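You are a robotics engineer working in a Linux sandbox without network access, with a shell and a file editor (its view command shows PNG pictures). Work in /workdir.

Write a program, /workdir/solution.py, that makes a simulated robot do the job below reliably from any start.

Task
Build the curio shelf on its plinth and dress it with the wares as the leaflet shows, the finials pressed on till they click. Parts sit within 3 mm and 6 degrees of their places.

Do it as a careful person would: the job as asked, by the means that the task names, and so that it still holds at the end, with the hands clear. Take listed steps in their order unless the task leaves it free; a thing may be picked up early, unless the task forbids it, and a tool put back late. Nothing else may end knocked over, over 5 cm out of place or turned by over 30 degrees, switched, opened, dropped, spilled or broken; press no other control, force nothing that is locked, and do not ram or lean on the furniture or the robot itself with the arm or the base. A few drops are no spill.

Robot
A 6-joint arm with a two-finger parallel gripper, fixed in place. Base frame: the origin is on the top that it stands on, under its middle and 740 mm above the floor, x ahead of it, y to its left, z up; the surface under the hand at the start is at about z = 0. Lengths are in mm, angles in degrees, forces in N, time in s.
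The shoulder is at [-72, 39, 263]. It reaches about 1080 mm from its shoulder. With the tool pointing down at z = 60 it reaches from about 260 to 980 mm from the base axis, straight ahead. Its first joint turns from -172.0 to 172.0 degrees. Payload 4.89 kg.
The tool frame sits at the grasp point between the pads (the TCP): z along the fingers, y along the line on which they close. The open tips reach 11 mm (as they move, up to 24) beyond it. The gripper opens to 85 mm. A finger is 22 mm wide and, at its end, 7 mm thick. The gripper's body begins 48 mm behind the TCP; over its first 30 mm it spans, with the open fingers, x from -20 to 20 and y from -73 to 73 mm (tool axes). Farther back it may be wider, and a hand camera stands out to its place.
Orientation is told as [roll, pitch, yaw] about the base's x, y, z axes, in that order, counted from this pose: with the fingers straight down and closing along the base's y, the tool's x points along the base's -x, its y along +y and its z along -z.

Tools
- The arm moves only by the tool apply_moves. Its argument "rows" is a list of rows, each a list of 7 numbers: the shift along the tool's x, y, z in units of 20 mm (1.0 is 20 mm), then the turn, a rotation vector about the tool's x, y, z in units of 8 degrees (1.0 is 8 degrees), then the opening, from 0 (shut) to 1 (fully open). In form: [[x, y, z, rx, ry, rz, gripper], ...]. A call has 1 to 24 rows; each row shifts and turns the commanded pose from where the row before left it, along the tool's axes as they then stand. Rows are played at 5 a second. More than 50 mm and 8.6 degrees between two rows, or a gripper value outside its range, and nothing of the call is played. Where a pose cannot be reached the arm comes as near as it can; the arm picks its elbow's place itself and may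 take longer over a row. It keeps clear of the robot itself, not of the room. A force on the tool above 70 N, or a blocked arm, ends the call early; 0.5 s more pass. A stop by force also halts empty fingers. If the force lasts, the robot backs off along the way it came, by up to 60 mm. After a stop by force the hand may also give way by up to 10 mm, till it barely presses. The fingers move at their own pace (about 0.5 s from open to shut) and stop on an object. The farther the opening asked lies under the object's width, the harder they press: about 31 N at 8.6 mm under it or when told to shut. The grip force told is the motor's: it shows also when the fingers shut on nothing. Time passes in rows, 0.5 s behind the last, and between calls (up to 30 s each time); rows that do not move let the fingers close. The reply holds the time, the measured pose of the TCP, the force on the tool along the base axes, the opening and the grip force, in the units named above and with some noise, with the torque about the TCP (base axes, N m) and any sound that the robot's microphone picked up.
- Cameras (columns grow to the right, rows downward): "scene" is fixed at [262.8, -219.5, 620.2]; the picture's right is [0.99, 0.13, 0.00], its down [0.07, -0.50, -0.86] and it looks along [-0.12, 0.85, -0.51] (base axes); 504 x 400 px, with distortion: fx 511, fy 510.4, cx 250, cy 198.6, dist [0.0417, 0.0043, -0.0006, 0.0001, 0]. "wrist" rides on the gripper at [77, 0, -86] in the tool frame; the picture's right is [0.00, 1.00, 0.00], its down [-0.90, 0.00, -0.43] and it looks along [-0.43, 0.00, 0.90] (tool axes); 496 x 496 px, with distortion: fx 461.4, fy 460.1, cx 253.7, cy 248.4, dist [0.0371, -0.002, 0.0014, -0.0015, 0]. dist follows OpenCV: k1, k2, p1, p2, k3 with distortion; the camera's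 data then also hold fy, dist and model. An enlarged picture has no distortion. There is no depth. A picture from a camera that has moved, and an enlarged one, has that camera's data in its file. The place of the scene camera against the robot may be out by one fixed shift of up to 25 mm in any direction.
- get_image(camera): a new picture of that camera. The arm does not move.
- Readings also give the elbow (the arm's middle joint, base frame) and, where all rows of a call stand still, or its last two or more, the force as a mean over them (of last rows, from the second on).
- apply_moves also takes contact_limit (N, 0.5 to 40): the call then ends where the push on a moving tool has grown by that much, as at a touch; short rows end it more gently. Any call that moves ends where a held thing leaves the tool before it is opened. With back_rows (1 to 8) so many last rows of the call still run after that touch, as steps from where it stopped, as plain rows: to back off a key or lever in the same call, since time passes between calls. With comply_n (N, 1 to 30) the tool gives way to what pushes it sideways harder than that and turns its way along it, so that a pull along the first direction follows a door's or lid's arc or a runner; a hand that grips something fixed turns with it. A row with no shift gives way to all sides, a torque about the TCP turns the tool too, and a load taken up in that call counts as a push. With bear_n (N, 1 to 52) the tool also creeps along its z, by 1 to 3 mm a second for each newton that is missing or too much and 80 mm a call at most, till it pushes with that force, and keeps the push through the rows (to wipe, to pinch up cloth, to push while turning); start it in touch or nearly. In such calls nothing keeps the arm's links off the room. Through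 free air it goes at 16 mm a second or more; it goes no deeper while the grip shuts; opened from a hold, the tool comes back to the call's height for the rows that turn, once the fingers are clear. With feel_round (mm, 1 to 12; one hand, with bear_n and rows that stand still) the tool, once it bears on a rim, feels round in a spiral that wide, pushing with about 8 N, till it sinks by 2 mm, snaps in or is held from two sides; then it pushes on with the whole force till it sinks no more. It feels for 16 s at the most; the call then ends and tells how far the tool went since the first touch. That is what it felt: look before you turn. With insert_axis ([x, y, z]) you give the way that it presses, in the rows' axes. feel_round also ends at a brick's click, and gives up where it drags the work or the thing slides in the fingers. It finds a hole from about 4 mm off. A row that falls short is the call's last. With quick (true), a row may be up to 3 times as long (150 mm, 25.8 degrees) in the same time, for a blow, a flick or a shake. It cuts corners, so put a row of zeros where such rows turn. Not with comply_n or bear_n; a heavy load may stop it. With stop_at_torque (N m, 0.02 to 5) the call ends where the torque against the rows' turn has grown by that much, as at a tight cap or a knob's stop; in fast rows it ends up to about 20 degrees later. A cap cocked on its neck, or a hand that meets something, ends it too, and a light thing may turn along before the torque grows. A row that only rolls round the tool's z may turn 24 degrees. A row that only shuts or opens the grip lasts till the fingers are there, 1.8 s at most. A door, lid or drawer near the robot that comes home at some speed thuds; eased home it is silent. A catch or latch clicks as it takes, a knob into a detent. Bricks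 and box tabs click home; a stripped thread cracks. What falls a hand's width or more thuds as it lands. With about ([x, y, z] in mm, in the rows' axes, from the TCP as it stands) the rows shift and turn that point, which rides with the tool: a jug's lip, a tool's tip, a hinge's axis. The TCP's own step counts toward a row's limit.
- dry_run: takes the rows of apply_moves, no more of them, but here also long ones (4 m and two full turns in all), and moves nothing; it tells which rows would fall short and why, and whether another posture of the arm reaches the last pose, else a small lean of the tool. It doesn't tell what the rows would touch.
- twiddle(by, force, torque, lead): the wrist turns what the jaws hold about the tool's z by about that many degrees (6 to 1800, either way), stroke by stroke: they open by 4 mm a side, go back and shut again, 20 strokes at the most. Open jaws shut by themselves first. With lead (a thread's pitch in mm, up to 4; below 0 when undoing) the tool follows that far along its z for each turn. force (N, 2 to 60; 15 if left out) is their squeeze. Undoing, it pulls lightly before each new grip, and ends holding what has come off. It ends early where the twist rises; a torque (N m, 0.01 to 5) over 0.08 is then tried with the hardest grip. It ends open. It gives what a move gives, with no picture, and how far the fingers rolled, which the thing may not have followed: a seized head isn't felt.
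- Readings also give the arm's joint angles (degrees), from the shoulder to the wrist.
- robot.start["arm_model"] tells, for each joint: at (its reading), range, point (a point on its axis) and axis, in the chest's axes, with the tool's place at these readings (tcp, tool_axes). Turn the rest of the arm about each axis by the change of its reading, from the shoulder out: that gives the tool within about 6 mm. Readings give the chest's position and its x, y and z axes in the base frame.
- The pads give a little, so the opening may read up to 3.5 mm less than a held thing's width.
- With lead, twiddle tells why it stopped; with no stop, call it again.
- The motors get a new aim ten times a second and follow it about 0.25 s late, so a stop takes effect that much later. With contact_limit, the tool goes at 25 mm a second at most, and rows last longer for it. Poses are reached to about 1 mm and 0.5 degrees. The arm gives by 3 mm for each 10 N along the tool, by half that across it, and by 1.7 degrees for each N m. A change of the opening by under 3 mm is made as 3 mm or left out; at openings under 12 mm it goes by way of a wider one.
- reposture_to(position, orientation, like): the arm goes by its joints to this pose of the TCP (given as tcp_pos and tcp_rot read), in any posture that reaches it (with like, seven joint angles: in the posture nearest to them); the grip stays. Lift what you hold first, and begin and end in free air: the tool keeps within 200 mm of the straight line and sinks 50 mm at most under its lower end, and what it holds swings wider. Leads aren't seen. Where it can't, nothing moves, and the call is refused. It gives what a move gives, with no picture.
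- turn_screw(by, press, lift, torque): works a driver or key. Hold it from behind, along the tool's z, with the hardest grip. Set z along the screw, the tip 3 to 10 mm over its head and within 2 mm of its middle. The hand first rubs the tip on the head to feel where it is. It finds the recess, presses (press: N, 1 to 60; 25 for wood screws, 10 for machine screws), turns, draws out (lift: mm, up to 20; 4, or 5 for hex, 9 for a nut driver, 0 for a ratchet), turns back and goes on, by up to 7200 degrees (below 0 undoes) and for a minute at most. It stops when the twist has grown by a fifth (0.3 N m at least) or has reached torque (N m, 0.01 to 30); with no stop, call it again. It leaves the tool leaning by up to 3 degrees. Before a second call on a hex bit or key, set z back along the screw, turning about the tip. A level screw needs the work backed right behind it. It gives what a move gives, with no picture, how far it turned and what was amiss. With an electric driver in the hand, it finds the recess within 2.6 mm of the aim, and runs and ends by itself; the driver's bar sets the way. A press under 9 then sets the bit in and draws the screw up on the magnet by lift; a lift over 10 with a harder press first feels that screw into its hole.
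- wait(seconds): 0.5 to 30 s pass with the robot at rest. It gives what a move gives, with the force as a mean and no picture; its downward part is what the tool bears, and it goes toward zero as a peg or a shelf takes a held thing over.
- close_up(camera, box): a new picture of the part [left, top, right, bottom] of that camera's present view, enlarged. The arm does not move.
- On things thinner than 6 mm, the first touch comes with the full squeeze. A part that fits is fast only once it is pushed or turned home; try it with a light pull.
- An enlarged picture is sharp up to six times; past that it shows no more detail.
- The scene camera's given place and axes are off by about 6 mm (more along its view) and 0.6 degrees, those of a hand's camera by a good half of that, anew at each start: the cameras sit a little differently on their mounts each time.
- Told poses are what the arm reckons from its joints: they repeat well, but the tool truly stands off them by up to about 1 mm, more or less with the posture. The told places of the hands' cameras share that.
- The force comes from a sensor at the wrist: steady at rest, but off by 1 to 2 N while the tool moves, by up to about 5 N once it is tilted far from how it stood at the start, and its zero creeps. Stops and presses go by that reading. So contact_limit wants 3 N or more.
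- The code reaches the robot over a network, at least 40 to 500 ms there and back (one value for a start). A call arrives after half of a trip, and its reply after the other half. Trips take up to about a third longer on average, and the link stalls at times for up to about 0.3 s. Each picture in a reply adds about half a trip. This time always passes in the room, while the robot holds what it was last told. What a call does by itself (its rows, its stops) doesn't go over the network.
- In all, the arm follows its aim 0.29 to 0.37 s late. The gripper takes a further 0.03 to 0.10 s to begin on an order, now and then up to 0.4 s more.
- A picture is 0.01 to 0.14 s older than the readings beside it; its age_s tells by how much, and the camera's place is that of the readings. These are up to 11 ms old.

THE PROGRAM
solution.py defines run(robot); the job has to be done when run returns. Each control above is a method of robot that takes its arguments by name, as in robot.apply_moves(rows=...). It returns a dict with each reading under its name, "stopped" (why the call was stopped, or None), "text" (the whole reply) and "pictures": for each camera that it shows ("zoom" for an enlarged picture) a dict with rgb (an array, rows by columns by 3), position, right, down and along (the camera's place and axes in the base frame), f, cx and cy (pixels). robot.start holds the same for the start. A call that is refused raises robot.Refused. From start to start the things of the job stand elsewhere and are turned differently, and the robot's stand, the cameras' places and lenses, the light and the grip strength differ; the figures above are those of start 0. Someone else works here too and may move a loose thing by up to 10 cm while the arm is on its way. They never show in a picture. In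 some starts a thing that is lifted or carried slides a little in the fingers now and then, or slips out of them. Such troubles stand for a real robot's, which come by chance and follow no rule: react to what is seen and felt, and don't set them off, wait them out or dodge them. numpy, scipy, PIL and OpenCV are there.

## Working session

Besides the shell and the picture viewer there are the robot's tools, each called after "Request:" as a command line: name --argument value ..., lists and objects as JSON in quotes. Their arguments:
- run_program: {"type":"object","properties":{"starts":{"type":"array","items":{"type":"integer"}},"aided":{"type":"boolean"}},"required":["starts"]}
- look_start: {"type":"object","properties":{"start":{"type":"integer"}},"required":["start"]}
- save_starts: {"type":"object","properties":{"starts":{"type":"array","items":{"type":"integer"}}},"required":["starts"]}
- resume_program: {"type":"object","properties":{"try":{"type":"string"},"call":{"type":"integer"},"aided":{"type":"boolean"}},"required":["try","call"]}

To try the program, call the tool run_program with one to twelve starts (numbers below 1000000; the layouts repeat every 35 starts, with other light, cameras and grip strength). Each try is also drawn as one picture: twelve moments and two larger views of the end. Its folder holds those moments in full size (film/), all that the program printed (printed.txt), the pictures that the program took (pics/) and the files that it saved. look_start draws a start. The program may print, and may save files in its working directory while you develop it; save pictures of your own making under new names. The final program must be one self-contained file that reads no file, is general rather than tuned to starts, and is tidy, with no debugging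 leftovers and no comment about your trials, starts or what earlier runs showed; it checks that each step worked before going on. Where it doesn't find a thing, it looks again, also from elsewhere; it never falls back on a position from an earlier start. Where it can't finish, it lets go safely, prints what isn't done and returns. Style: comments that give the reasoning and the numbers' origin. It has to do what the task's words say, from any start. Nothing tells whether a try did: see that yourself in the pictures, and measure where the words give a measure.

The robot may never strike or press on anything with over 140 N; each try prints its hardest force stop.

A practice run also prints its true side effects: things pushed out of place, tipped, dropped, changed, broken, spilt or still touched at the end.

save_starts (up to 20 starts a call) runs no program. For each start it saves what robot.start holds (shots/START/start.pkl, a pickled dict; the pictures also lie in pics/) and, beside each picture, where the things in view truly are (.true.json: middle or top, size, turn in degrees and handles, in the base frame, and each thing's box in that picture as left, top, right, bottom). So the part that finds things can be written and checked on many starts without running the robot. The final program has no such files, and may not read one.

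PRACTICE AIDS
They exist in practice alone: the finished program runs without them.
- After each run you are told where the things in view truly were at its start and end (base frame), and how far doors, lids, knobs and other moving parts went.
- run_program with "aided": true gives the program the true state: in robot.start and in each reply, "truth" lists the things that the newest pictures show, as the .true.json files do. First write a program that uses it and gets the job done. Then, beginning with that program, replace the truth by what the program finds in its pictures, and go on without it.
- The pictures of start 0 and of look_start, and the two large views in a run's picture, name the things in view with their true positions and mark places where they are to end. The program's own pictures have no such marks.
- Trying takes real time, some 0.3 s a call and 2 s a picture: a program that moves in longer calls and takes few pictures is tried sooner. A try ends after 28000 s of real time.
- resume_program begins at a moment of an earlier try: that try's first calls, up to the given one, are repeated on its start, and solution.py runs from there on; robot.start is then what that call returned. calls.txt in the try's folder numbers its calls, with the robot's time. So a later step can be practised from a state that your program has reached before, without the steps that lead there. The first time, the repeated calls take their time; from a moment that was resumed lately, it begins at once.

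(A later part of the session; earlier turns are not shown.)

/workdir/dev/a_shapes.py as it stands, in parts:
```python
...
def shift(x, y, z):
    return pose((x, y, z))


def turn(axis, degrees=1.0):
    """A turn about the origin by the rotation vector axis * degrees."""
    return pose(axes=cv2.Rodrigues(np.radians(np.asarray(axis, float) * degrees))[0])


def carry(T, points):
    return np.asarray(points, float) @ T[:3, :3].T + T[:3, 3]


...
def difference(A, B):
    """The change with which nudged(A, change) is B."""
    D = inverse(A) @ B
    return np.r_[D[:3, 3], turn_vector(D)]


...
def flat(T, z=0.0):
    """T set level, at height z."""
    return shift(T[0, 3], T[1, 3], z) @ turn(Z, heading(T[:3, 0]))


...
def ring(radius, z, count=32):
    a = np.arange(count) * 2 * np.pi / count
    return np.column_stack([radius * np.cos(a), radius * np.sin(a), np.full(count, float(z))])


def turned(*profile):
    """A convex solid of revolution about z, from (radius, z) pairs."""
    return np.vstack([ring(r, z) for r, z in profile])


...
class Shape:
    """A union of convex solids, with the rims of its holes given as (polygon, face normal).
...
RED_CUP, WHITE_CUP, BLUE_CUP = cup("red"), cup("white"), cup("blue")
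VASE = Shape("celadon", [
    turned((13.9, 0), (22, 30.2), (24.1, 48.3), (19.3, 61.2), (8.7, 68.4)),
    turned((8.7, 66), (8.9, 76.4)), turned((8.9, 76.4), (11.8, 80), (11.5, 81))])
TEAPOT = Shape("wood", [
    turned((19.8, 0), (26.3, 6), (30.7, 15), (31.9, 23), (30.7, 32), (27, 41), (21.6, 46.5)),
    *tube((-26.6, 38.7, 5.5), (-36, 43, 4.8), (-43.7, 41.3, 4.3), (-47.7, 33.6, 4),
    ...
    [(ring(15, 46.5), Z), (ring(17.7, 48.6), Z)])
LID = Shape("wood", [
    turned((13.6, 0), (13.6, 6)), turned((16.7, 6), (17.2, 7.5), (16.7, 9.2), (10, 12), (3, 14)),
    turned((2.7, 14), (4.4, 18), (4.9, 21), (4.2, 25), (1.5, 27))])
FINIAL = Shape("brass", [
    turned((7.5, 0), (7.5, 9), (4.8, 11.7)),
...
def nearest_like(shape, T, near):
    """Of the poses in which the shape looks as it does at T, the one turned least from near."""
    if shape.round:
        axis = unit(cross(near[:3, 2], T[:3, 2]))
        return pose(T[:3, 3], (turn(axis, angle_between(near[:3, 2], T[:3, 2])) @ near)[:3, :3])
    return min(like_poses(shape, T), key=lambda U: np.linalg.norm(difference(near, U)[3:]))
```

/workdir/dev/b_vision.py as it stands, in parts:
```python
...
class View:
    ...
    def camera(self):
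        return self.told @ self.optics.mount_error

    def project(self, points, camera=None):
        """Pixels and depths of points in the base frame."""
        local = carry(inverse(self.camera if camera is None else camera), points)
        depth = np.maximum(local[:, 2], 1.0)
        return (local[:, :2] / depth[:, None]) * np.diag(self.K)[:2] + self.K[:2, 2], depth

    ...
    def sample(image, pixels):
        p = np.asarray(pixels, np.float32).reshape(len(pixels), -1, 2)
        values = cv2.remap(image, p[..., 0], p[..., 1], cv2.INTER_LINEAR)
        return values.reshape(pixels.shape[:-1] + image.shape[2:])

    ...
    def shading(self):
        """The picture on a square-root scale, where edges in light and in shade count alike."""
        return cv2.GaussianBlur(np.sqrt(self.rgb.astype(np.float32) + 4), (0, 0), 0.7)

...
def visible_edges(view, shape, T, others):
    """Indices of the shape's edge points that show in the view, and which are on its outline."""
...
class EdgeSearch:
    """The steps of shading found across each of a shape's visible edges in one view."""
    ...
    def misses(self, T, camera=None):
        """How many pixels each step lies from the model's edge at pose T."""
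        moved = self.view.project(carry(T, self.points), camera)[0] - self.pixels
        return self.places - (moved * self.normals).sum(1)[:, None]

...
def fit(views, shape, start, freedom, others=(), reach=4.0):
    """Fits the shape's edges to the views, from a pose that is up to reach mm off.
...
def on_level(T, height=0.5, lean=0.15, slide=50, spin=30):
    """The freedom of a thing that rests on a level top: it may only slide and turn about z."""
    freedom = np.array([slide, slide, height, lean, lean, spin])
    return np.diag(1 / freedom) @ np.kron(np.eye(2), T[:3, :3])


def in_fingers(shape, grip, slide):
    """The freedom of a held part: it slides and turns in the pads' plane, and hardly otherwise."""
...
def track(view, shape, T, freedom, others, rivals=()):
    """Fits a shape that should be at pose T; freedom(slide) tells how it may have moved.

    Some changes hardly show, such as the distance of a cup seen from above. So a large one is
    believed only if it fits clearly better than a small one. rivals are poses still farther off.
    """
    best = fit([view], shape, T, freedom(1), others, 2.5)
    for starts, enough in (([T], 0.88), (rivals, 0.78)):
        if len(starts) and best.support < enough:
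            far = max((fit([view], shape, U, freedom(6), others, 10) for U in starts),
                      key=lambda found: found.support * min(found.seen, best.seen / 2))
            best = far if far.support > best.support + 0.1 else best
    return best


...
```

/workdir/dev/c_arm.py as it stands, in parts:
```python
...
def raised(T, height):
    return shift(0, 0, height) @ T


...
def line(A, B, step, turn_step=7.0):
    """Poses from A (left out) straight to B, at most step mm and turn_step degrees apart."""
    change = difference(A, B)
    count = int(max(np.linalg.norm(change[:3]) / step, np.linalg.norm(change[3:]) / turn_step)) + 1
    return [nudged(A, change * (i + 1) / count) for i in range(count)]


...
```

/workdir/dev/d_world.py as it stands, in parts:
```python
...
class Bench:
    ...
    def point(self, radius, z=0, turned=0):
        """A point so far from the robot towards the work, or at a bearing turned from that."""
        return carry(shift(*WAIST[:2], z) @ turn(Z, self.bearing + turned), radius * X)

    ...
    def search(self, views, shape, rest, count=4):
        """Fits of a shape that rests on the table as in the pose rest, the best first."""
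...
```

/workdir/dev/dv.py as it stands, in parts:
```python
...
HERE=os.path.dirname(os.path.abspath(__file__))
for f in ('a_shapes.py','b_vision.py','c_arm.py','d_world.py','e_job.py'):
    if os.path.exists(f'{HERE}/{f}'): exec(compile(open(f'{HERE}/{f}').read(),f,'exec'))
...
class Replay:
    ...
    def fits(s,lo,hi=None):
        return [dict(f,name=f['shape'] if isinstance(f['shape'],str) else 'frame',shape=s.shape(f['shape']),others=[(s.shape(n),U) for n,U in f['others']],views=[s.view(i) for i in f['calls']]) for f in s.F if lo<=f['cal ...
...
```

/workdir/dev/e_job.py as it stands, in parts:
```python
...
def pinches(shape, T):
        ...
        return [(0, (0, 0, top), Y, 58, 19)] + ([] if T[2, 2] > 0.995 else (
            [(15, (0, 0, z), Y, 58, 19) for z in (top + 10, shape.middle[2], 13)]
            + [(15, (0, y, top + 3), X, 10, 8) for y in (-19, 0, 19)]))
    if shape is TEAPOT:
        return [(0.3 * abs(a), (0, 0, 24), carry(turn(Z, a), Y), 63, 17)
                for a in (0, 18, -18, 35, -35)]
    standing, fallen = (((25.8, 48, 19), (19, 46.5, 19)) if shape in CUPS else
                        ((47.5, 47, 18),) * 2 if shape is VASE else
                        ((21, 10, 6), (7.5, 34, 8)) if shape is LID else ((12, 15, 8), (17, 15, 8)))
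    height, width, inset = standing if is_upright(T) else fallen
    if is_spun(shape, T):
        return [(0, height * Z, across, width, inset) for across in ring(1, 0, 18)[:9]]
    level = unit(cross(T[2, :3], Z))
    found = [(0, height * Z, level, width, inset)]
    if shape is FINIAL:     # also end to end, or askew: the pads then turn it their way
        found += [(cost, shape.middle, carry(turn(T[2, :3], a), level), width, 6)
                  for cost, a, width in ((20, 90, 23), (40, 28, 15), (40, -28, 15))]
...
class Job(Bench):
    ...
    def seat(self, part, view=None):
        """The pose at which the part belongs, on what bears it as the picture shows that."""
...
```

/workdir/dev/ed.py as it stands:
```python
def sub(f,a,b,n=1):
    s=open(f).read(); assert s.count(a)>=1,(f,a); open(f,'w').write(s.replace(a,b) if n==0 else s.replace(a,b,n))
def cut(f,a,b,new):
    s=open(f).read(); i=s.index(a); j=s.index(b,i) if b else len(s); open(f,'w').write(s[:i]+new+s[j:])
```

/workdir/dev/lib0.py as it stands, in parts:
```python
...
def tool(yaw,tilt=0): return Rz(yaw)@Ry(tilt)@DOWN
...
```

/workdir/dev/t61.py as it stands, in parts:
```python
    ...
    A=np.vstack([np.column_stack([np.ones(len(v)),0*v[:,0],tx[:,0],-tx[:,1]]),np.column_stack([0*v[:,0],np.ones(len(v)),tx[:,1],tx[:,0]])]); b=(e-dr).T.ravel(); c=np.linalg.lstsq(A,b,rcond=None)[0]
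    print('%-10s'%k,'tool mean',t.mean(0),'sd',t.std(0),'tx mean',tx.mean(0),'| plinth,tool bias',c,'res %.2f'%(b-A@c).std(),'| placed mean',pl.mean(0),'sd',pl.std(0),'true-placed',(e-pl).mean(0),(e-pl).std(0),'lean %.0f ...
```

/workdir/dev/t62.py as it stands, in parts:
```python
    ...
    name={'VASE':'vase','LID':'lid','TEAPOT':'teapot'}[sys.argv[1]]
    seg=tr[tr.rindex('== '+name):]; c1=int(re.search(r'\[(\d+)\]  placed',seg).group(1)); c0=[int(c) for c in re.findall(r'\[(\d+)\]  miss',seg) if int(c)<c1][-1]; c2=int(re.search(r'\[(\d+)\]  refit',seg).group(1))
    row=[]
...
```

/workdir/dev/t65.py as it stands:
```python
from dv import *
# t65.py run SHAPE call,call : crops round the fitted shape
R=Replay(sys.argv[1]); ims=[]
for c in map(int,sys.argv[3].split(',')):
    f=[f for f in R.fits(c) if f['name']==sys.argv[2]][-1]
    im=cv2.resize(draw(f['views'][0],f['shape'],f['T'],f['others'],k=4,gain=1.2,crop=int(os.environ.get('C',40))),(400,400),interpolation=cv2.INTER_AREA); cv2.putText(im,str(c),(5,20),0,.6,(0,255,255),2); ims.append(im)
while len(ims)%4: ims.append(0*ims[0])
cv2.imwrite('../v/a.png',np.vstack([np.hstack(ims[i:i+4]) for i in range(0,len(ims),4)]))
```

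View /workdir/v/a.png

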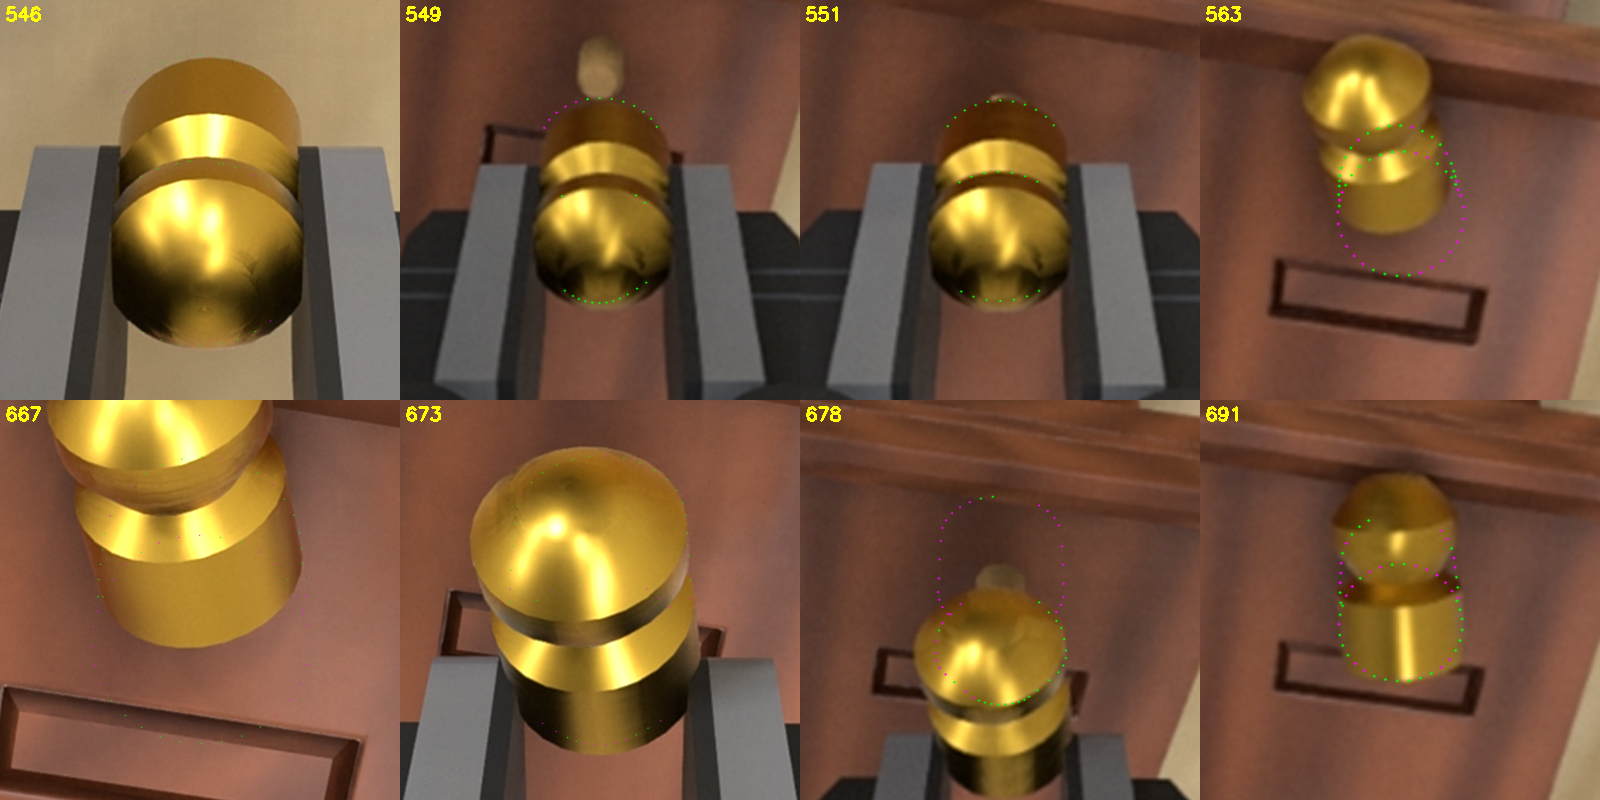

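```bash
cd /workdir/dev; export OMP_NUM_THREADS=1; cat > t66.py <<'EOF'
import glob,re,sys,collections,numpy as np
np.set_printoptions(precision=2,suppress=True,linewidth=220)
R=collections.defaultdict(list); J=[]
for d in sorted(sum((glob.glob(f'/workdir/runs/{a}*') for a in sys.argv[1:]),[])):
    L=open(d+'/trace.txt').read().split('\n'); name=''; tag=d.split('/')[-1].replace('_start','_')
    for i,l in enumerate(L):
        m=re.match(r'\[(\d+)\] == (.*) put_',l)
        if m: name=m.group(2)
        m=re.match(r'\[(\d+)\]  (refit|held) ?(.*?) ?\[(.*)\] (\S+) (\S+) (\S+)',l)
        if not m: continue
        n=m.group(3) or name; cls='board' if 'board' in n else 'upright' if 'upright' in n else 'finial' if 'finial' in n else n
        s,f,seen=map(float,m.groups()[4:]); ch=np.array(m.group(4).split(),float)
        if m.group(2)=='held':
            if np.linalg.norm(ch[:3])>2 and '125' not in tag: J.append((cls,tag,m.group(1),ch,s,seen))
        elif '==' in L[i-1] and seen>=40: R[cls].append((s*min(1,f/.75),tag,m.group(1)))
for k in sorted(R):
    v=sorted(R[k]); a=np.array([x[0] for x in v])
    print(k,len(a),'pct',np.percentile(a,[5,20,50]),'low',[(round(x[0],2),x[1]+':'+x[2]) for x in v if 0.3<x[0]<0.72 and not ('125' in x[1] and k=='board')][:6])
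for j in sorted(J,key=lambda j:j[0]): print(*j)
EOF
python3 t66.py 054 055 049 | cut -c1-200
cat > t67.py <<'EOF'
from dv import *
# t67.py run:call ... : all fits at that call, refitted
for a in sys.argv[1:]:
    run,c=a.split(':'); R=Replay(run); F=R.fits(int(c)); n=F[0]['name']
    for f in [f for f in F if f['name']==n][:3]:
        g=fit(f['views'],f['shape'],f['start'],f['whiten'],f['others'],f['reach']); print(a,n,f['reach'],difference(F[0]['start'],g.pose),np.array(g[1:]))
EOF
python3 t67.py 055_start129:549 055_start128:709
```

```text
blue cup 28 pct [0.93 0.95 0.96] low []
board 135 pct [0.54 0.89 0.95] low []
finial 153 pct [0.85 0.93 0.98] low [(0.5, '055_129:667')]
lid 26 pct [0.79 0.86 0.91] low []
red cup 32 pct [0.51 0.94 0.96] low []
teapot 27 pct [0.87 0.89 0.94] low []
upright 199 pct [0.92 0.95 0.97] low []
vase 30 pct [0.72 0.78 0.85] low [(0.67, '055_114:419'), (0.71, '054_112:221')]
white cup 31 pct [0.32 0.84 0.9 ] low [(0.63, '054_119:302'), (0.68, '055_123:294')]
blue cup 049_105 628 [ 2.52  2.84 -3.06  2.43 -2.04  0.01] 0.91 243.62
board 049_103 409 [-0.37 -0.06 -4.43 -0.06 -0.67 -0.04] 0.98 586.71
board 049_104 575 [ 0.68 -0.13 -5.61 -0.1  -2.94  0.05] 0.99 293.24
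board 054_112 88 [ 0.48  0.02 -4.7   0.06 -5.21  0.07] 0.98 616.37
board 054_118 281 [ 0.08 -0.06 -3.56 -0.26 -0.61  0.05] 0.98 594.1
board 055_128 367 [ 0.37  0.08 -2.21  0.05 -4.11  0.07] 0.99 548.89
finial 049_103 535 [  3.58   0.03   0.2   -0.02 -12.86   0.01] 0.96 38.27
finial 049_103 593 [-0.3   0.93 -1.75  2.02  0.71  0.01] 1.0 33.56
finial 049_103 678 [-0.22  0.08  2.69 -0.7  -2.43  0.01] 0.92 38.38
finial 049_104 1149 [ 1.77  2.38  1.58  9.01 -9.21  0.14] 0.79 35.32
finial 049_107 123 [ 9.43  0.17 -2.9  -0.03 -9.23  0.05] 0.91 31.25
finial 054_112 699 [-0.77  1.88 -0.05  5.37  1.66  0.05] 1.0 35.43
finial 054_113 512 [  4.02   0.09   2.4   -0.04 -15.58   0.02] 1.0 35.32
finial 054_113 637 [-2.49  0.54 -3.03  0.04  0.08  0.01] 0.74 27.46
finial 054_113 639 [ 2.02 -0.48 -1.27 -0.69 -3.71 -0.03] 1.0 29.62
finial 054_117 532 [  2.51  -0.17   1.53  -0.11 -12.37  -0.05] 0.84 36.74
finial 054_119 586 [  3.43   0.47   1.51   0.03 -16.05   0.13] 0.96 36.78
finial 055_114 761 [  2.29   0.22   2.06  -0.02 -11.42   0.07] 0.8 36.75
finial 055_126 580 [  3.25  -0.49   1.58   0.04 -14.73  -0.14] 0.96 36.82
finial 055_127 529 [  2.87  -0.35   2.11   0.11 -14.81  -0.11] 0.92 35.3
finial 055_127 552 [-0.37 -0.98 -1.82 -1.54  0.58  0.01] 1.0 36.73
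finial 055_129 549 [ 1.53  2.5  -4.82  0.79 -0.5  -0.05] 0.96 38.03
finial 055_129 673 [-7.41 -1.34 -6.87 -2.28 12.91  0.05] 0.8 51.08
finial 055_129 676 [-1.82 -0.55  0.79 -0.4   1.78  0.03] 0.72 51.05
finial 055_129 827 [ 0.63 -0.49 -2.08 -0.13 -0.63 -0.1 ] 0.92 31.84
lid 049_106 945 [ 1.28  1.07  2.31 -0.6  -2.28 -0.42] 0.99 65.63
lid 054_119 681 [ 0.25  0.73  2.57 -1.13  0.41  0.  ] 1.0 60.89
lid 055_128 709 [-0.43  0.14  2.15 -1.54 -0.89  0.07] 1.0 60.89
teapot 049_103 782 [ 2.01  0.5   1.29  0.98 -4.61  0.38] 0.95 225.59
upright 049_100 123 [-0.66 -0.28 -8.46 -0.54  0.86  0.33] 0.91 334.23
upright 049_103 90 [ 0.62  0.17 -5.25 -0.04 -0.31 -0.  ] 0.91 331.76
upright 049_107 520 [ 0.5   0.02 -3.45  0.04  1.17 -0.1 ] 0.78 283.77
upright 054_108 90 [ 0.24  0.19 -6.51  0.13  0.1   0.11] 0.9 333.88
upright 054_111 236 [-0.61 -0.1  -6.36 -0.11  0.33 -0.12] 0.84 439.02
upright 054_113 152 [-0.8  -0.2  -6.61 -0.13  0.43 -0.09] 0.86 438.22
upright 054_113 399 [ 0.08  0.06 -4.48 -0.05 -0.14 -0.07] 0.86 278.29
upright 054_114 136 [ 0.36  0.2  -5.58  0.08 -0.12  0.  ] 0.89 326.85
upright 054_114 321 [ 0.01  0.34 -8.07  0.41 -0.18 -0.38] 0.93 413.39
upright 054_118 125 [ 1.25 -0.27 -1.61 -0.22  0.18 -0.18] 0.8 325.3
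upright 054_119 336 [-0.49 -0.13 -4.97  0.25 -0.36  0.05] 0.77 280.84
upright 055_114 138 [-22.2   -0.22  -9.35  -0.15  26.39   0.27] 0.57 251.12
upright 055_114 143 [-11.18   0.4  -48.14  -0.04  11.67   0.28] 0.8 105.51
upright 055_114 145 [  6.31  -0.12 -27.29  -0.03  -2.28   0.12] 0.7 127.88
upright 055_114 147 [  3.14   0.7  -48.54   0.21  -0.34   0.33] 0.71 137.59
upright 055_114 239 [ 4.78  0.08 -1.03  0.31  1.37 -0.14] 0.99 359.94
upright 055_114 363 [-3.53 -0.63 -7.7  -0.28 -0.42  0.02] 0.97 387.31
upright 055_114 367 [-5.97  0.2  -2.7   0.12  3.13  0.01] 0.95 397.03
vase 055_114 431 [ 3.68  0.35 -2.96  1.63 -5.58  0.31] 0.76 165.82
vase 055_123 207 [-3.53  9.44 -2.49 10.01  3.8   0.  ] 0.58 182.08
vase 055_123 209 [  3.86 -10.48   1.01  -6.69  -2.68   0.05] 0.69 175.65
vase 055_124 215 [ 1.4   1.17 -3.24 -2.76 -1.33 -0.01] 0.51 180.51
vase 055_128 208 [ 0.73  0.68 -1.78  1.89  2.11 -0.1 ] 0.62 176.05
white cup 049_106 374 [ 0.01 -0.89 -2.13  0.62  0.15  0.03] 0.72 219.94
white cup 049_107 465 [ 0.   -2.55 -3.08 -0.62  0.18 -0.  ] 0.81 235.92
white cup 049_107 468 [ 0.12 -0.63 -2.1   1.04 -0.04  0.01] 0.78 229.69
white cup 054_118 344 [ 0.36 -2.29 -3.31  0.18 -0.16 -0.01] 0.82 239.53
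white cup 055_121 304 [ 0.25 -1.15 -1.68 -1.   -0.49  0.03] 0.85 236.77
white cup 055_123 303 [-1.81  2.85 -2.77  0.86  0.42  0.02] 0.82 200.49
055_start129:549 FINIAL 2.5 [-0.19 -0.11 -0.12 -0.04  0.05 -0.01] [ 0.77  0.99 34.83]
055_start129:549 FINIAL 10 [-0.06  0.31 -0.91  0.1  -0.05 -0.03] [ 0.85  1.   36.62]
055_start129:549 FINIAL 10 [  4.46   5.61  -2.1   13.47 -11.27  -0.02] [ 0.81  1.   37.56]
055_start128:709 LID 2.5 [-0.33  0.05  0.1   0.14  0.18  0.01] [ 0.83  0.97 61.66]
055_start128:709 LID 10 [-0.43  0.14  2.15 -1.54 -0.89  0.07] [ 1.    0.97 60.89]
```

```bash
cd /workdir/dev; export OMP_NUM_THREADS=1; C=10 python3 t65.py 055_start123 VASE 201,204,207,209; cp ../v/a.png ../v/b.png; C=10 python3 t65.py 055_start124 VASE 212,215,218,220; python3 -c "
import cv2,numpy as np
cv2.imwrite('../v/a.png',np.vstack([cv2.imread('../v/b.png'),cv2.imread('../v/a.png')]))"; awk '/== vase put_home/{f=1} f' ../runs/055_start124/trace.txt | head -20 | cut -c1-140
```

```text
[206] == vase put_home [-35.19 357.36   0.08] [232.24 632.3   19.69] [ 0. 90. -6.] [-0. 90.  7.]
[209]  refit vase [ 1.52  0.88  0.11 -0.    0.08 -0.19] 0.73 0.9790052 239.34
[212]  refit vase [-0.3  -0.35 -0.03 -0.04 -0.04  0.04] 0.58 0.9054653 223.66
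[212]  at grip [ 0.09 -0.68  0.87 -0.14 -0.15 -0.1 ]
[213]  gap 47.20 47 [-0.02  0.23  0.62]
[215]  held [ 1.4   1.17 -3.24 -2.76 -1.33 -0.01] 0.51 0.934924 180.51
[218]  held [ 0.25 -0.17  0.02 -0.07 -0.17 -0.01] 0.38 0.94697124 184.09
[218]  shelf [ 0.32 -0.06 -0.16 -0.    0.01  0.01] 0.94 1.0 528.85
[218]  miss [ 0.57 -0.28 17.81 -0.06  0.02  0.  ]
[220]  held [-0.28  0.35  0.15  0.17  0.26 -0.01] 0.60 0.9528015 182.13
[220]  shelf [ 0.18  0.15 -0.09 -0.    0.01 -0.01] 0.95 0.9723389 519.13
[220]  miss [ 0.37 -0.07  0.51  0.09  0.29 -0.  ]
[228]  down -1.93 [ 0.25 -0.6   1.91 -0.22 -0.15  0.04] [-0.16 -0.03 -0.21] 7
[231]  shelf [ 0.06 -0.03 -0.09  0.    0.01 -0.04] 0.97 0.9783364 1000.77
[231]  placed [-1.1  -0.55 -0.09  0.1  -0.13 -0.  ] 0.83 0.9570985 216.86
[234]  refit long board [-0.42 -0.42 -0.05 -0.03 -0.02  0.03] 0.93 0.9869508 1072.60
[234]  refit short board [ 0.24  0.34 -0.07 -0.03 -0.03 -0.14] 0.97 0.9609282 692.26
[234]  refit teapot [ 0.37 -0.1  -0.02  0.04  0.02  0.82] 0.82 0.99969906 494.32
[234] == long board put_home [361.71 874.35  -0.26] [156.43 553.38  81.82] [-11.  95.  23.] [-11.  94.  22.]
[237]  refit long board [-0.16  0.02  0.25 -0.    0.12 -0.05] 0.99 0.9773871 726.36
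```

View /workdir/v/a.png

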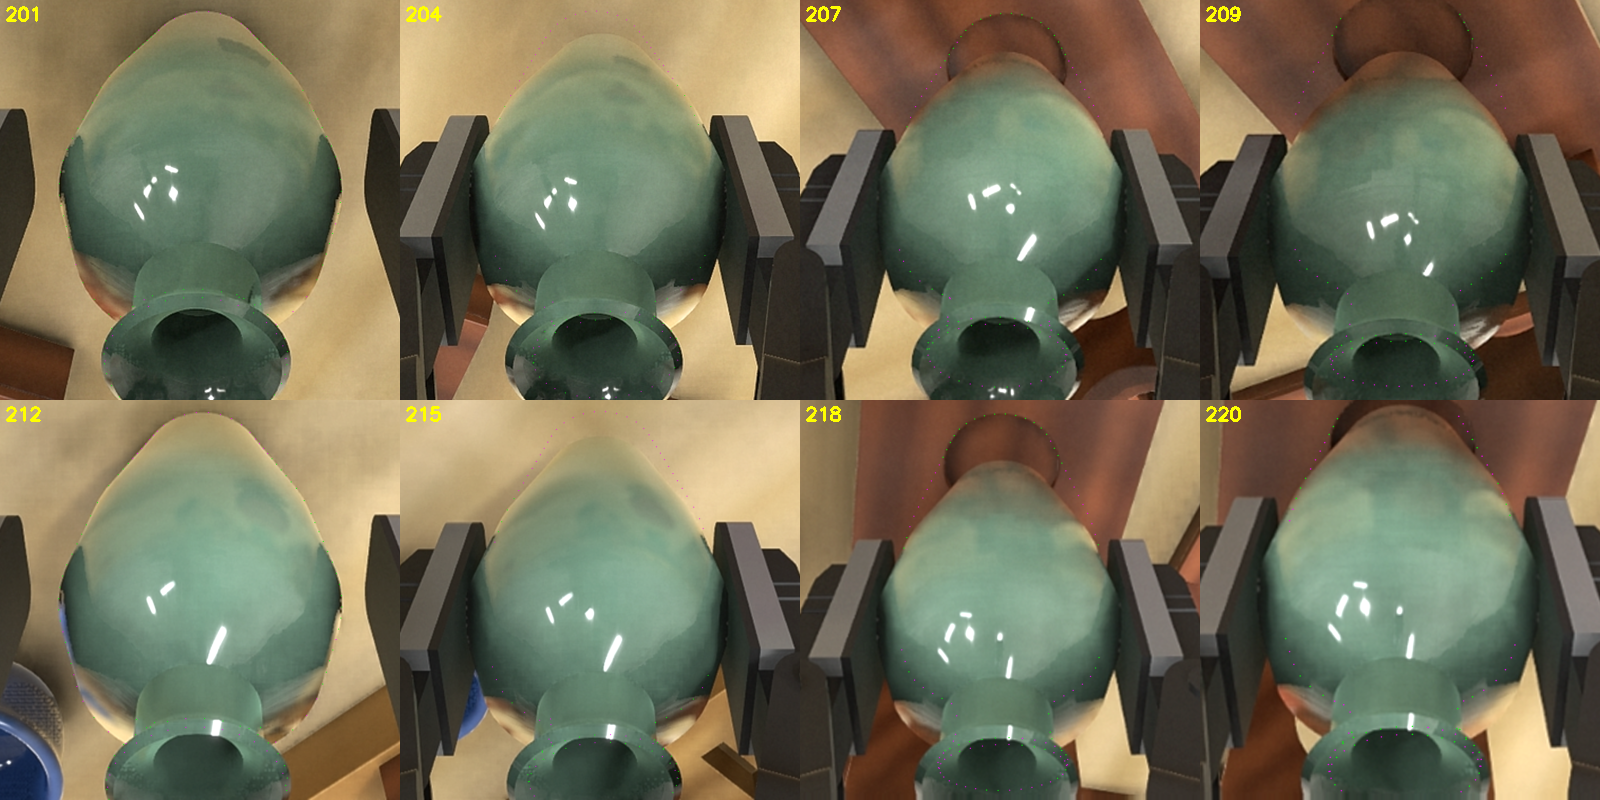

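```bash
cd /workdir/dev; export OMP_NUM_THREADS=1; cat > t68.py <<'EOF'
from dv import *
import re,glob
# edge strength over rings (r,z) of a round shape standing on the table
name,SH=sys.argv[1],sys.argv[2]; r0,r1,z0,z1=map(float,sys.argv[3].split(','))
rs,zs=np.arange(r0,r1,.1),np.arange(z0,z1,.1); acc={}; ims=[]
for d in sorted(glob.glob('/workdir/runs/055*'))[:10]:
    R=Replay(os.path.basename(d)); tr=open(d+'/trace.txt').read()
    if '== '+name not in tr: continue
    seg=tr[tr.rindex('== '+name):]; cs=[int(c) for c in re.findall(r'\[(\d+)\]  refit '+name,seg)][:2]+[int(re.search(r'\[(\d+)\]  placed',seg).group(1))]
    for k,c in enumerate(cs):
        f=[f for f in R.fits(c) if f['name']==SH][0]; v=f['views'][0]; T=f['T']
        sh=v.shading(); g=np.sqrt(sum((cv2.Sobel(sh,-1,*d)/8)**2 for d in((1,0),(0,1))).sum(2)).astype(np.float32)
        eye=carry(inverse(T),v.camera[:3,3]); a0=np.arctan2(eye[1],eye[0]); sc=v.K[0,0]/np.linalg.norm(eye-(0,0,z1))
        for half,off in(('near',0),('far',np.pi)):
            a=a0+off+np.linspace(-1.3,1.3,24); RR,ZZ,AA=np.meshgrid(rs,zs,a)
            P=np.stack([RR*np.cos(AA),RR*np.sin(AA),ZZ],-1).reshape(-1,3); px=v.project(carry(T,P))[0].reshape(-1,24,2)
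            m=np.minimum(v.sample(g,px)*sc/5,.5).mean(1).reshape(len(zs),len(rs)); acc[half,k]=acc.get((half,k),0)+m
        if len(ims)<3:
            px=v.project(carry(T,[(0,0,(z0+z1)/2)]))[0][0]; h=int(1.1*r1*sc); im=cv2.getRectSubPix(v.rgb[...,::-1].copy(),(2*h,2*h),tuple(map(float,px))); ims.append(cv2.resize(np.clip(im*1.5,0,255).astype(np.uint8),(450,450),interpolation=cv2.INTER_CUBIC))
rows=[]
for half in('near','far'):
    row=[]
    for k in range(3):
        m=acc[half,k]; im=cv2.applyColorMap(cv2.resize((255*(m-m.min())/np.ptp(m)).astype(np.uint8)[::-1],(450,330)),cv2.COLORMAP_JET)
        for r in np.arange(np.ceil(r0),r1,2): cv2.putText(im,'%g'%r,(int((r-r0)/(r1-r0)*450)-4,325),0,.4,(255,255,255),1); cv2.line(im,(int((r-r0)/(r1-r0)*450),0),(int((r-r0)/(r1-r0)*450),312),(90,90,90),1)
        for z in np.arange(np.ceil(z0),z1,2): y=int(330-(z-z0)/(z1-z0)*330); cv2.putText(im,'%g'%z,(2,y+4),0,.4,(255,255,255),1); cv2.line(im,(20,y),(450,y),(90,90,90),1)
        row.append(im)
    rows.append(np.hstack(row))
cv2.imwrite('../v/a.png',np.vstack([np.hstack(ims)]+rows))
EOF
python3 t68.py vase VASE 3,15,70,86
```

```text
(no output)
```

View /workdir/v/a.png

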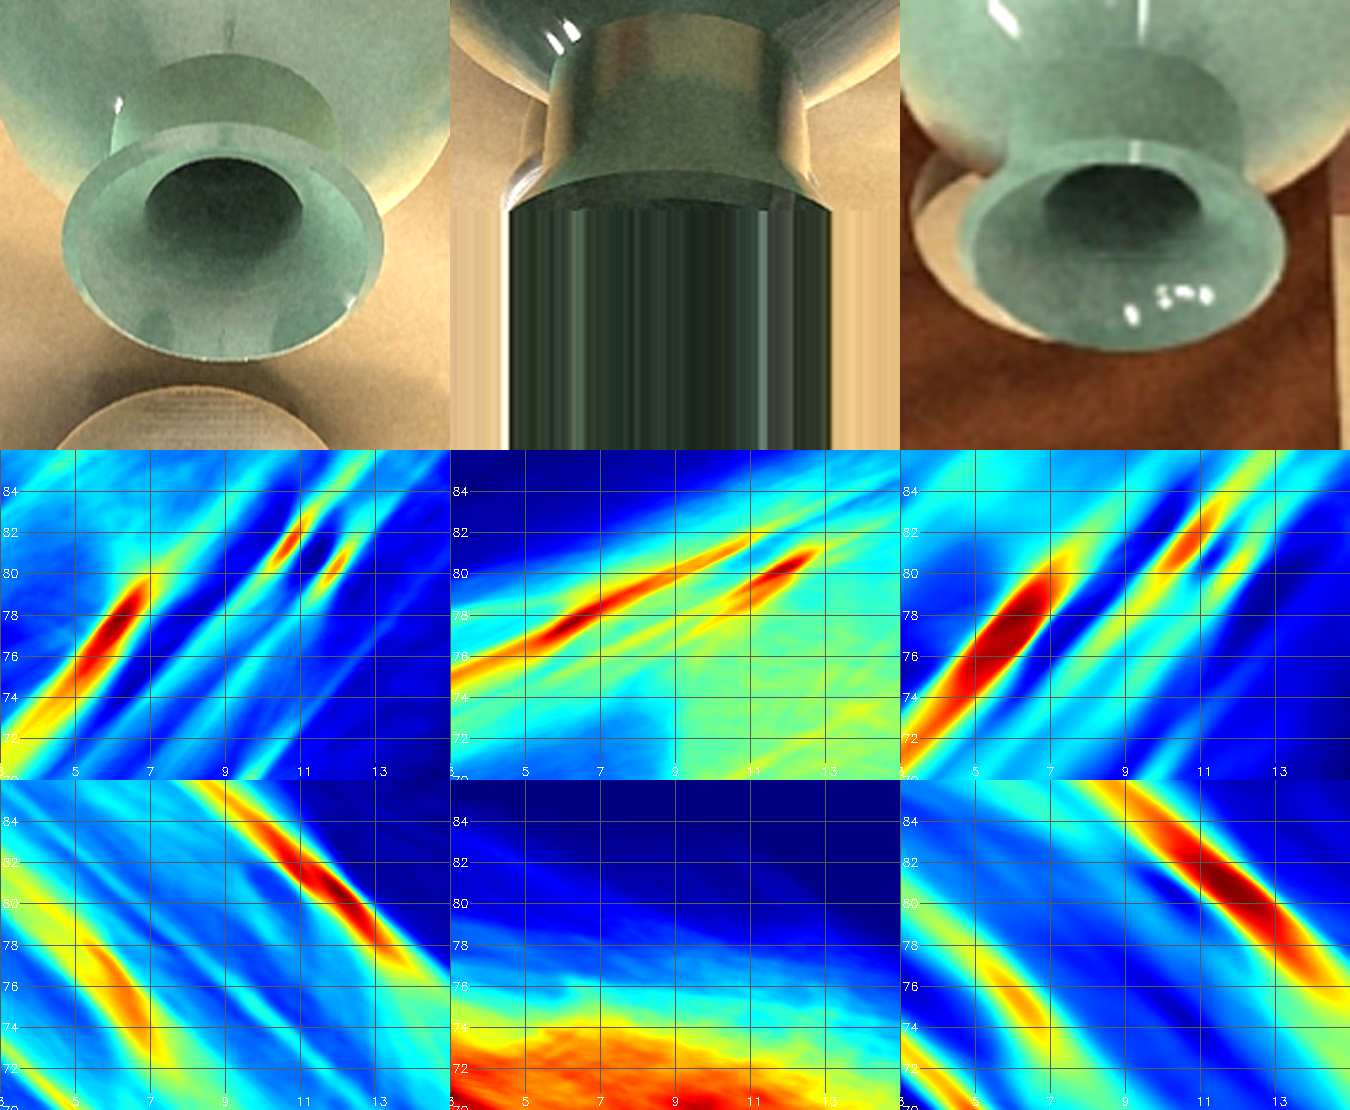

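```bash
cd /workdir/dev; export OMP_NUM_THREADS=1; cat > t69.py <<'EOF'
from dv import *
import re,glob
# side and top views of the lid at poses that are known from the table
ims=[]
for run in sys.argv[1:]:
    R=Replay(run); tr=open(R.d+'/trace.txt').read(); seg=tr[tr.index('== lid'):]
    cs=[int(c) for c in re.findall(r'\[(\d+)\]  refit lid',seg)][:2]+[int(re.search(r'\[(\d+)\]  held',seg).group(1)),int(re.search(r'\[(\d+)\]  placed',seg).group(1))]
    row=[]
    for c in cs:
        f=[f for f in R.fits(c) if f['name']=='LID'][0]; v=f['views'][0]; T=f['T']
        idx,o=visible_edges(v,LID,T,f['others']); px=v.project(carry(T,LID.point[idx]))[0]; m=(px.min(0)+px.max(0))/2; h=int((px.max(0)-px.min(0)).max()*.58)
        im=cv2.resize(np.clip(cv2.getRectSubPix(v.rgb[...,::-1].copy(),(2*h,2*h),tuple(map(float,m)))*1.6,0,255).astype(np.uint8),(440,440),interpolation=cv2.INTER_CUBIC)
        for p in (px-m)*220/h+219.5: cv2.circle(im,(int(p[0]*8),int(p[1]*8)),10,(0,255,0),-1,cv2.LINE_AA,3)
        row.append(im)
    ims.append(np.hstack(row))
cv2.imwrite('../v/a.png',np.vstack(ims))
EOF
python3 t69.py 055_start128 055_start120
```

```text
(no output)
```

View /workdir/v/a.png

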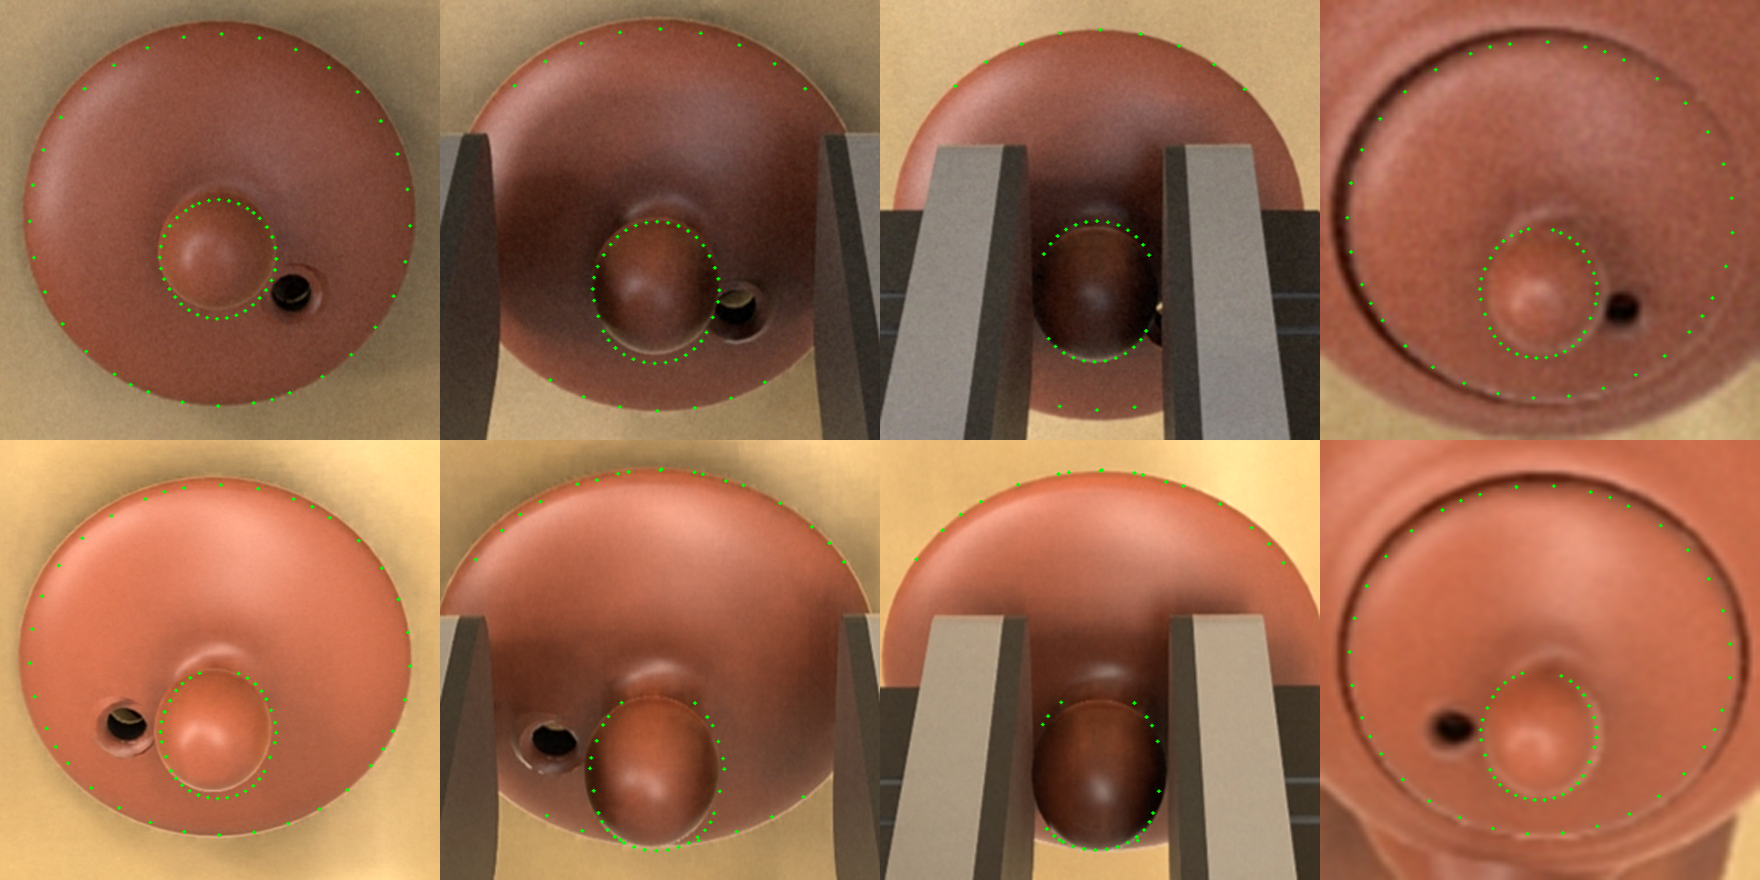

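```bash
cd /workdir/dev; export OMP_NUM_THREADS=1; cat > t70.py <<'EOF'
from dv import *
import re,glob
def lid(p): return Shape("wood",[turned((13.6,0),(13.6,6)),turned((p[0]-.5,p[1]-1.5),(p[0],p[1]),(p[0]-.5,p[1]+1.7),(10,12),(3,14)),turned((2.7,14),(p[2],18),(p[3],21),(p[4],24.5),(1.5,p[5]))])
p=np.array([17.7,7.5,4.4,4.9,4.0,26.3])
V=[]
for d in sorted(glob.glob('/workdir/runs/055*')):
    R=Replay(os.path.basename(d)); tr=open(d+'/trace.txt').read()
    if '== lid' not in tr: continue
    seg=tr[tr.index('== lid'):]
    for c in [int(c) for c in re.findall(r'\[(\d+)\]  refit lid',seg)][:2]:
        f=[f for f in R.fits(c) if f['name']=='LID'][0]; V.append((f['views'][0],flat(f['T']),f['others']))
def score(p):
    S=lid(p); tot=[]
    for v,T,o in V:
        g=fit([v],S,T,on_level(T,.1,.05,3,1),[],1.2); s=EdgeSearch(v,S,g.pose,[],1.)
        m=np.abs(s.misses(g.pose))/s.scale[:,None]; tot.append((np.exp(-(m/.25)**2)*(s.strength>0)).max(1)@s.length/s.length.sum())
    return np.mean(tot)
print('old',score([17.2,7.5,4.4,4.9,4.3,27])); best=score(p)
for step in(.4,.2,.1):
    for i in range(len(p)):
        for sg in(1,-1):
            while True:
                q=p.copy(); q[i]+=sg*step*(2 if i in(1,5) else 1); s=score(q)
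                if s>best+.001: p,best=q,s
                else: break
    print(step,p,best,flush=True)
EOF
timeout 570 python3 t70.py
```

```text
old 0.6110268292655711
0.4 [17.7  6.7  4.4  4.9  3.6 26.3] 0.8402947897983822
0.2 [17.7  6.7  4.6  4.9  3.6 26.3] 0.8518793299445836
0.1 [17.8  6.3  4.7  4.9  3.6 26.3] 0.8778325890902099
```

```bash
cd /workdir/dev; export OMP_NUM_THREADS=1; cat > t71.py <<'EOF'
from dv import *
import re,glob
# re-run the tracking of one shape in the hand, and once placed, with the present model
name,SH=sys.argv[1:3]; S=globals()[SH]; out=[]
for d in sorted(sum((glob.glob(f'/workdir/runs/{a}*') for a in sys.argv[3:]),[])):
    R=Replay(os.path.basename(d)); tr=open(d+'/trace.txt').read()
    if '== '+name+' put_home' not in tr: continue
    seg=tr[tr.index('== '+name+' put_home'):]
    if ' placed' not in seg: continue
    seg=seg[:seg.index(' placed')+8]; grip=None; line_=[]
    for c in [int(c) for c in re.findall(r'\[(\d+)\]  held',seg)][:4]:
        f=[f for f in R.fits(c) if f['name']==SH][0]; v=f['views'][0]
        if grip is None: grip=inverse(v.tool)@f['start']
        pads=v.tool@shift(0,0,8); T=v.tool@grip
        rivals=[raised(pads@turn(Y,sw)@inverse(pads)@T,-sag) for sag in range(0,15,7) for sw in(0,-12,12) if sag or sw]
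        g=track(v,S,T,lambda s:in_fingers(S,grip,.8*s),f['others'],rivals); line_.append('%s %.2f'%((inverse(v.tool)@g.pose)[:3,3].round(1)-grip[:3,3].round(1),g.support)); grip=inverse(v.tool)@g.pose
    c=int(re.findall(r'\[(\d+)\]  placed',seg)[0]); f=[f for f in R.fits(c) if f['name']==SH][0]; seat=f['start']
    g=track(f['views'][0],S,seat,lambda s:on_level(seat,s,s,2*s,2*s),f['others'],[seat@turn(a,9) for a in(X,-X,Y,-Y)])
    print(d[-3:],' '.join(line_),'| placed',difference(seat,nearest_like(S,g.pose,seat))[:3].round(1),'%.2f'%g.support)
EOF
python3 - <<'EOF'
from ed import *
f='a_shapes.py'
cut(f,'VASE = Shape','TEAPOT = Shape','''VASE = Shape("celadon", [
    turned((13.9, 0), (22, 30.2), (24.1, 48.3), (19.3, 61.2), (8.7, 68.4)),
    turned((8.7, 66), (8.9, 76.4)), turned((8.9, 76.4), (12, 80.2), (10.7, 81.5))],
    [(ring(8.9, 68.4), Z), (ring(10.7, 81.5), Z)])
''')
cut(f,'LID = Shape','FINIAL = Shape','''LID = Shape("wood", [
    turned((13.6, 0), (13.6, 5)), turned((17.3, 5), (17.8, 6.3), (17.3, 8), (10, 12), (3, 14)),
    turned((2.7, 14), (4.7, 18), (4.9, 21), (3.6, 24.5), (1.5, 26.3))])
''')
sub('e_job.py','((21, 10, 6), (7.5, 34, 8)) if shape is LID','((21, 10, 6), (6.5, 35, 8)) if shape is LID')
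sub('b_vision.py','''            best = far if far.support > best.support + 0.1 else best
''','''            # On a small part a few millimetres of edge may show or fade by chance.
            best = far if far.support > best.support + max(0.1, 7 / max(best.seen, 20)) else best
''')
EOF
(python3 t71.py lid LID 055 > /tmp/a.txt &  python3 t71.py vase VASE 055 > /tmp/b.txt; wait); cat /tmp/a.txt; echo; cat /tmp/b.txt
```

```text
114 [-0.4 -0.7  0.1] 0.99 [0.1 0.  0.1] 1.00 [0.1 0.  0. ] 0.98 | placed [ 1.1  0.5 -0. ] 0.91
116 [-1.  -0.2 -0.2] 0.98 [ 0.1 -0.1  0.1] 0.99 [ 0.1 -0.1  0. ] 0.99 [0.  0.1 0. ] 0.99 | placed [ 1.2  0.4 -0.2] 0.95
120 [-0.8  0.8  0. ] 0.97 [ 0.1 -0.1  0.1] 0.92 [0.1 0.  0. ] 0.94 | placed [1.6 0.4 0. ] 0.93
121 [-0.4  0.4  0. ] 0.95 [0.1 0.  0.1] 0.94 [0.  0.  0.1] 0.97 | placed [ 1.   0.3 -0.1] 0.84
122 [-0.5  1.  -0.2] 1.00 [0.2 0.  0.2] 0.94 [0. 0. 0.] 0.96 | placed [ 1.3  0.5 -0. ] 0.96
124 [-1.2 -0.2  0.1] 1.00 [-0.1  0.   0. ] 0.79 [ 1.3  0.4 -2.1] 0.85 | placed [-0.1 -0.1 -0.1] 0.86
125 [-0.1 -0.2  0.1] 1.00 [0.1 0.1 0.1] 0.95 [ 0.1 -0.1  0.1] 0.96 | placed [1.4 0.8 0.1] 0.95
126 [-1.2  0.6 -0.2] 0.94 [ 0.2 -0.1  0.1] 0.95 [-0.2 -0.1  0. ] 1.00 | placed [ 0.5 -0.6 -0. ] 0.82
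127 [-1.  -1.  -0.1] 0.99 [0.3 0.  0.1] 0.86 [0.1 0.  0. ] 0.83 | placed [0.5 0.4 0.1] 0.88
128 [-0.9 -0.3 -0.2] 0.97 [0.4 0.  0.1] 0.96 [ 0.  -0.  -0.1] 0.96 [-0.3 -0.1 -0.3] 0.96 | placed [-0.5  0.1  2.3] 0.85
129 [-0.4  0.5  0. ] 0.99 [0.2 0.  0.2] 0.86 [0.1 0.  0. ] 0.93 | placed [ 0.3 -0.1  0.3] 0.95

114 [ 0.  -0.1  0.3] 0.86 [0.1 0.1 0. ] 0.72 [ 0.1  0.  -0.1] 0.73 [-0.1 -0.1  0. ] 0.82 | placed [ 1.8 -0.2 -0.3] 0.85
116 [ 0.2 -0.6 -0.2] 0.80 [-0.1  0.  -0.1] 0.65 [0.1 0.  0.1] 0.70 | placed [-0.2 -0.4 -0.1] 0.92
120 [ 0.  -0.7  0. ] 0.61 [-0.1 -0.1  0. ] 0.74 [ 0.  -0.1 -0.1] 0.78 [0.  0.  0.1] 0.81 | placed [-0.4 -0.2  0. ] 0.88
121 [0.2 0.3 0.1] 0.73 [-0.1  0.   0. ] 0.59 [0. 0. 0.] 0.67 | placed [ 0.4 -0.1 -0. ] 0.91
122 [0.1 0.8 0. ] 0.93 [0.  0.1 0. ] 0.83 [ 5.5  1.4 -0.9] 0.78 | placed [-0.6  0.1 -0.1] 0.74
123 [ 0.1 -0.3 -0.1] 0.61 [ 0.  -0.2 -0.1] 0.61 [ 0.1  0.1 -0.2] 0.76 [ 0.  -0.1  0.1] 0.77 | placed [-0.8 -0.3 -0.1] 0.78
124 [ 0.2 -0.5  0. ] 0.46 [-0.5 -0.2  0. ] 0.65 [ 0.  -0.1  0.1] 0.78 | placed [-1.1 -0.6  0. ] 0.91
125 [ 0.2 -0.9  0. ] 0.68 [-0.1 -0.1  0. ] 0.64 [ 0.  -0.1  0.2] 0.71 | placed [-0.1  0.1 -0.1] 0.84
126 [ 0.5 -0.4  0.3] 0.67 [0.1 0.1 0. ] 0.66 [0.1 0.  0. ] 0.72 | placed [ 0.3 -0.5 -0.2] 0.88
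127 [ 0.1  0.2 -0.1] 0.67 [0.4 0.4 0. ] 0.65 [0.1 0.  0.1] 0.68 | placed [0.1 0.1 0.4] 0.90
128 [-1.   0.1  1. ] 0.65 [ 0.3  0.3 -0.2] 0.70 [ 0.2  0.2 -0.1] 0.77 [ 0.   0.  -0.1] 0.75 | placed [-0.1 -0.8  0.1] 0.85
129 [ 0.   0.5 -0.2] 0.79 [-0.1  0.  -0.1] 0.68 [0.1 0.1 0.1] 0.70 | placed [ 0.3 -0.6  0.3] 0.88
```

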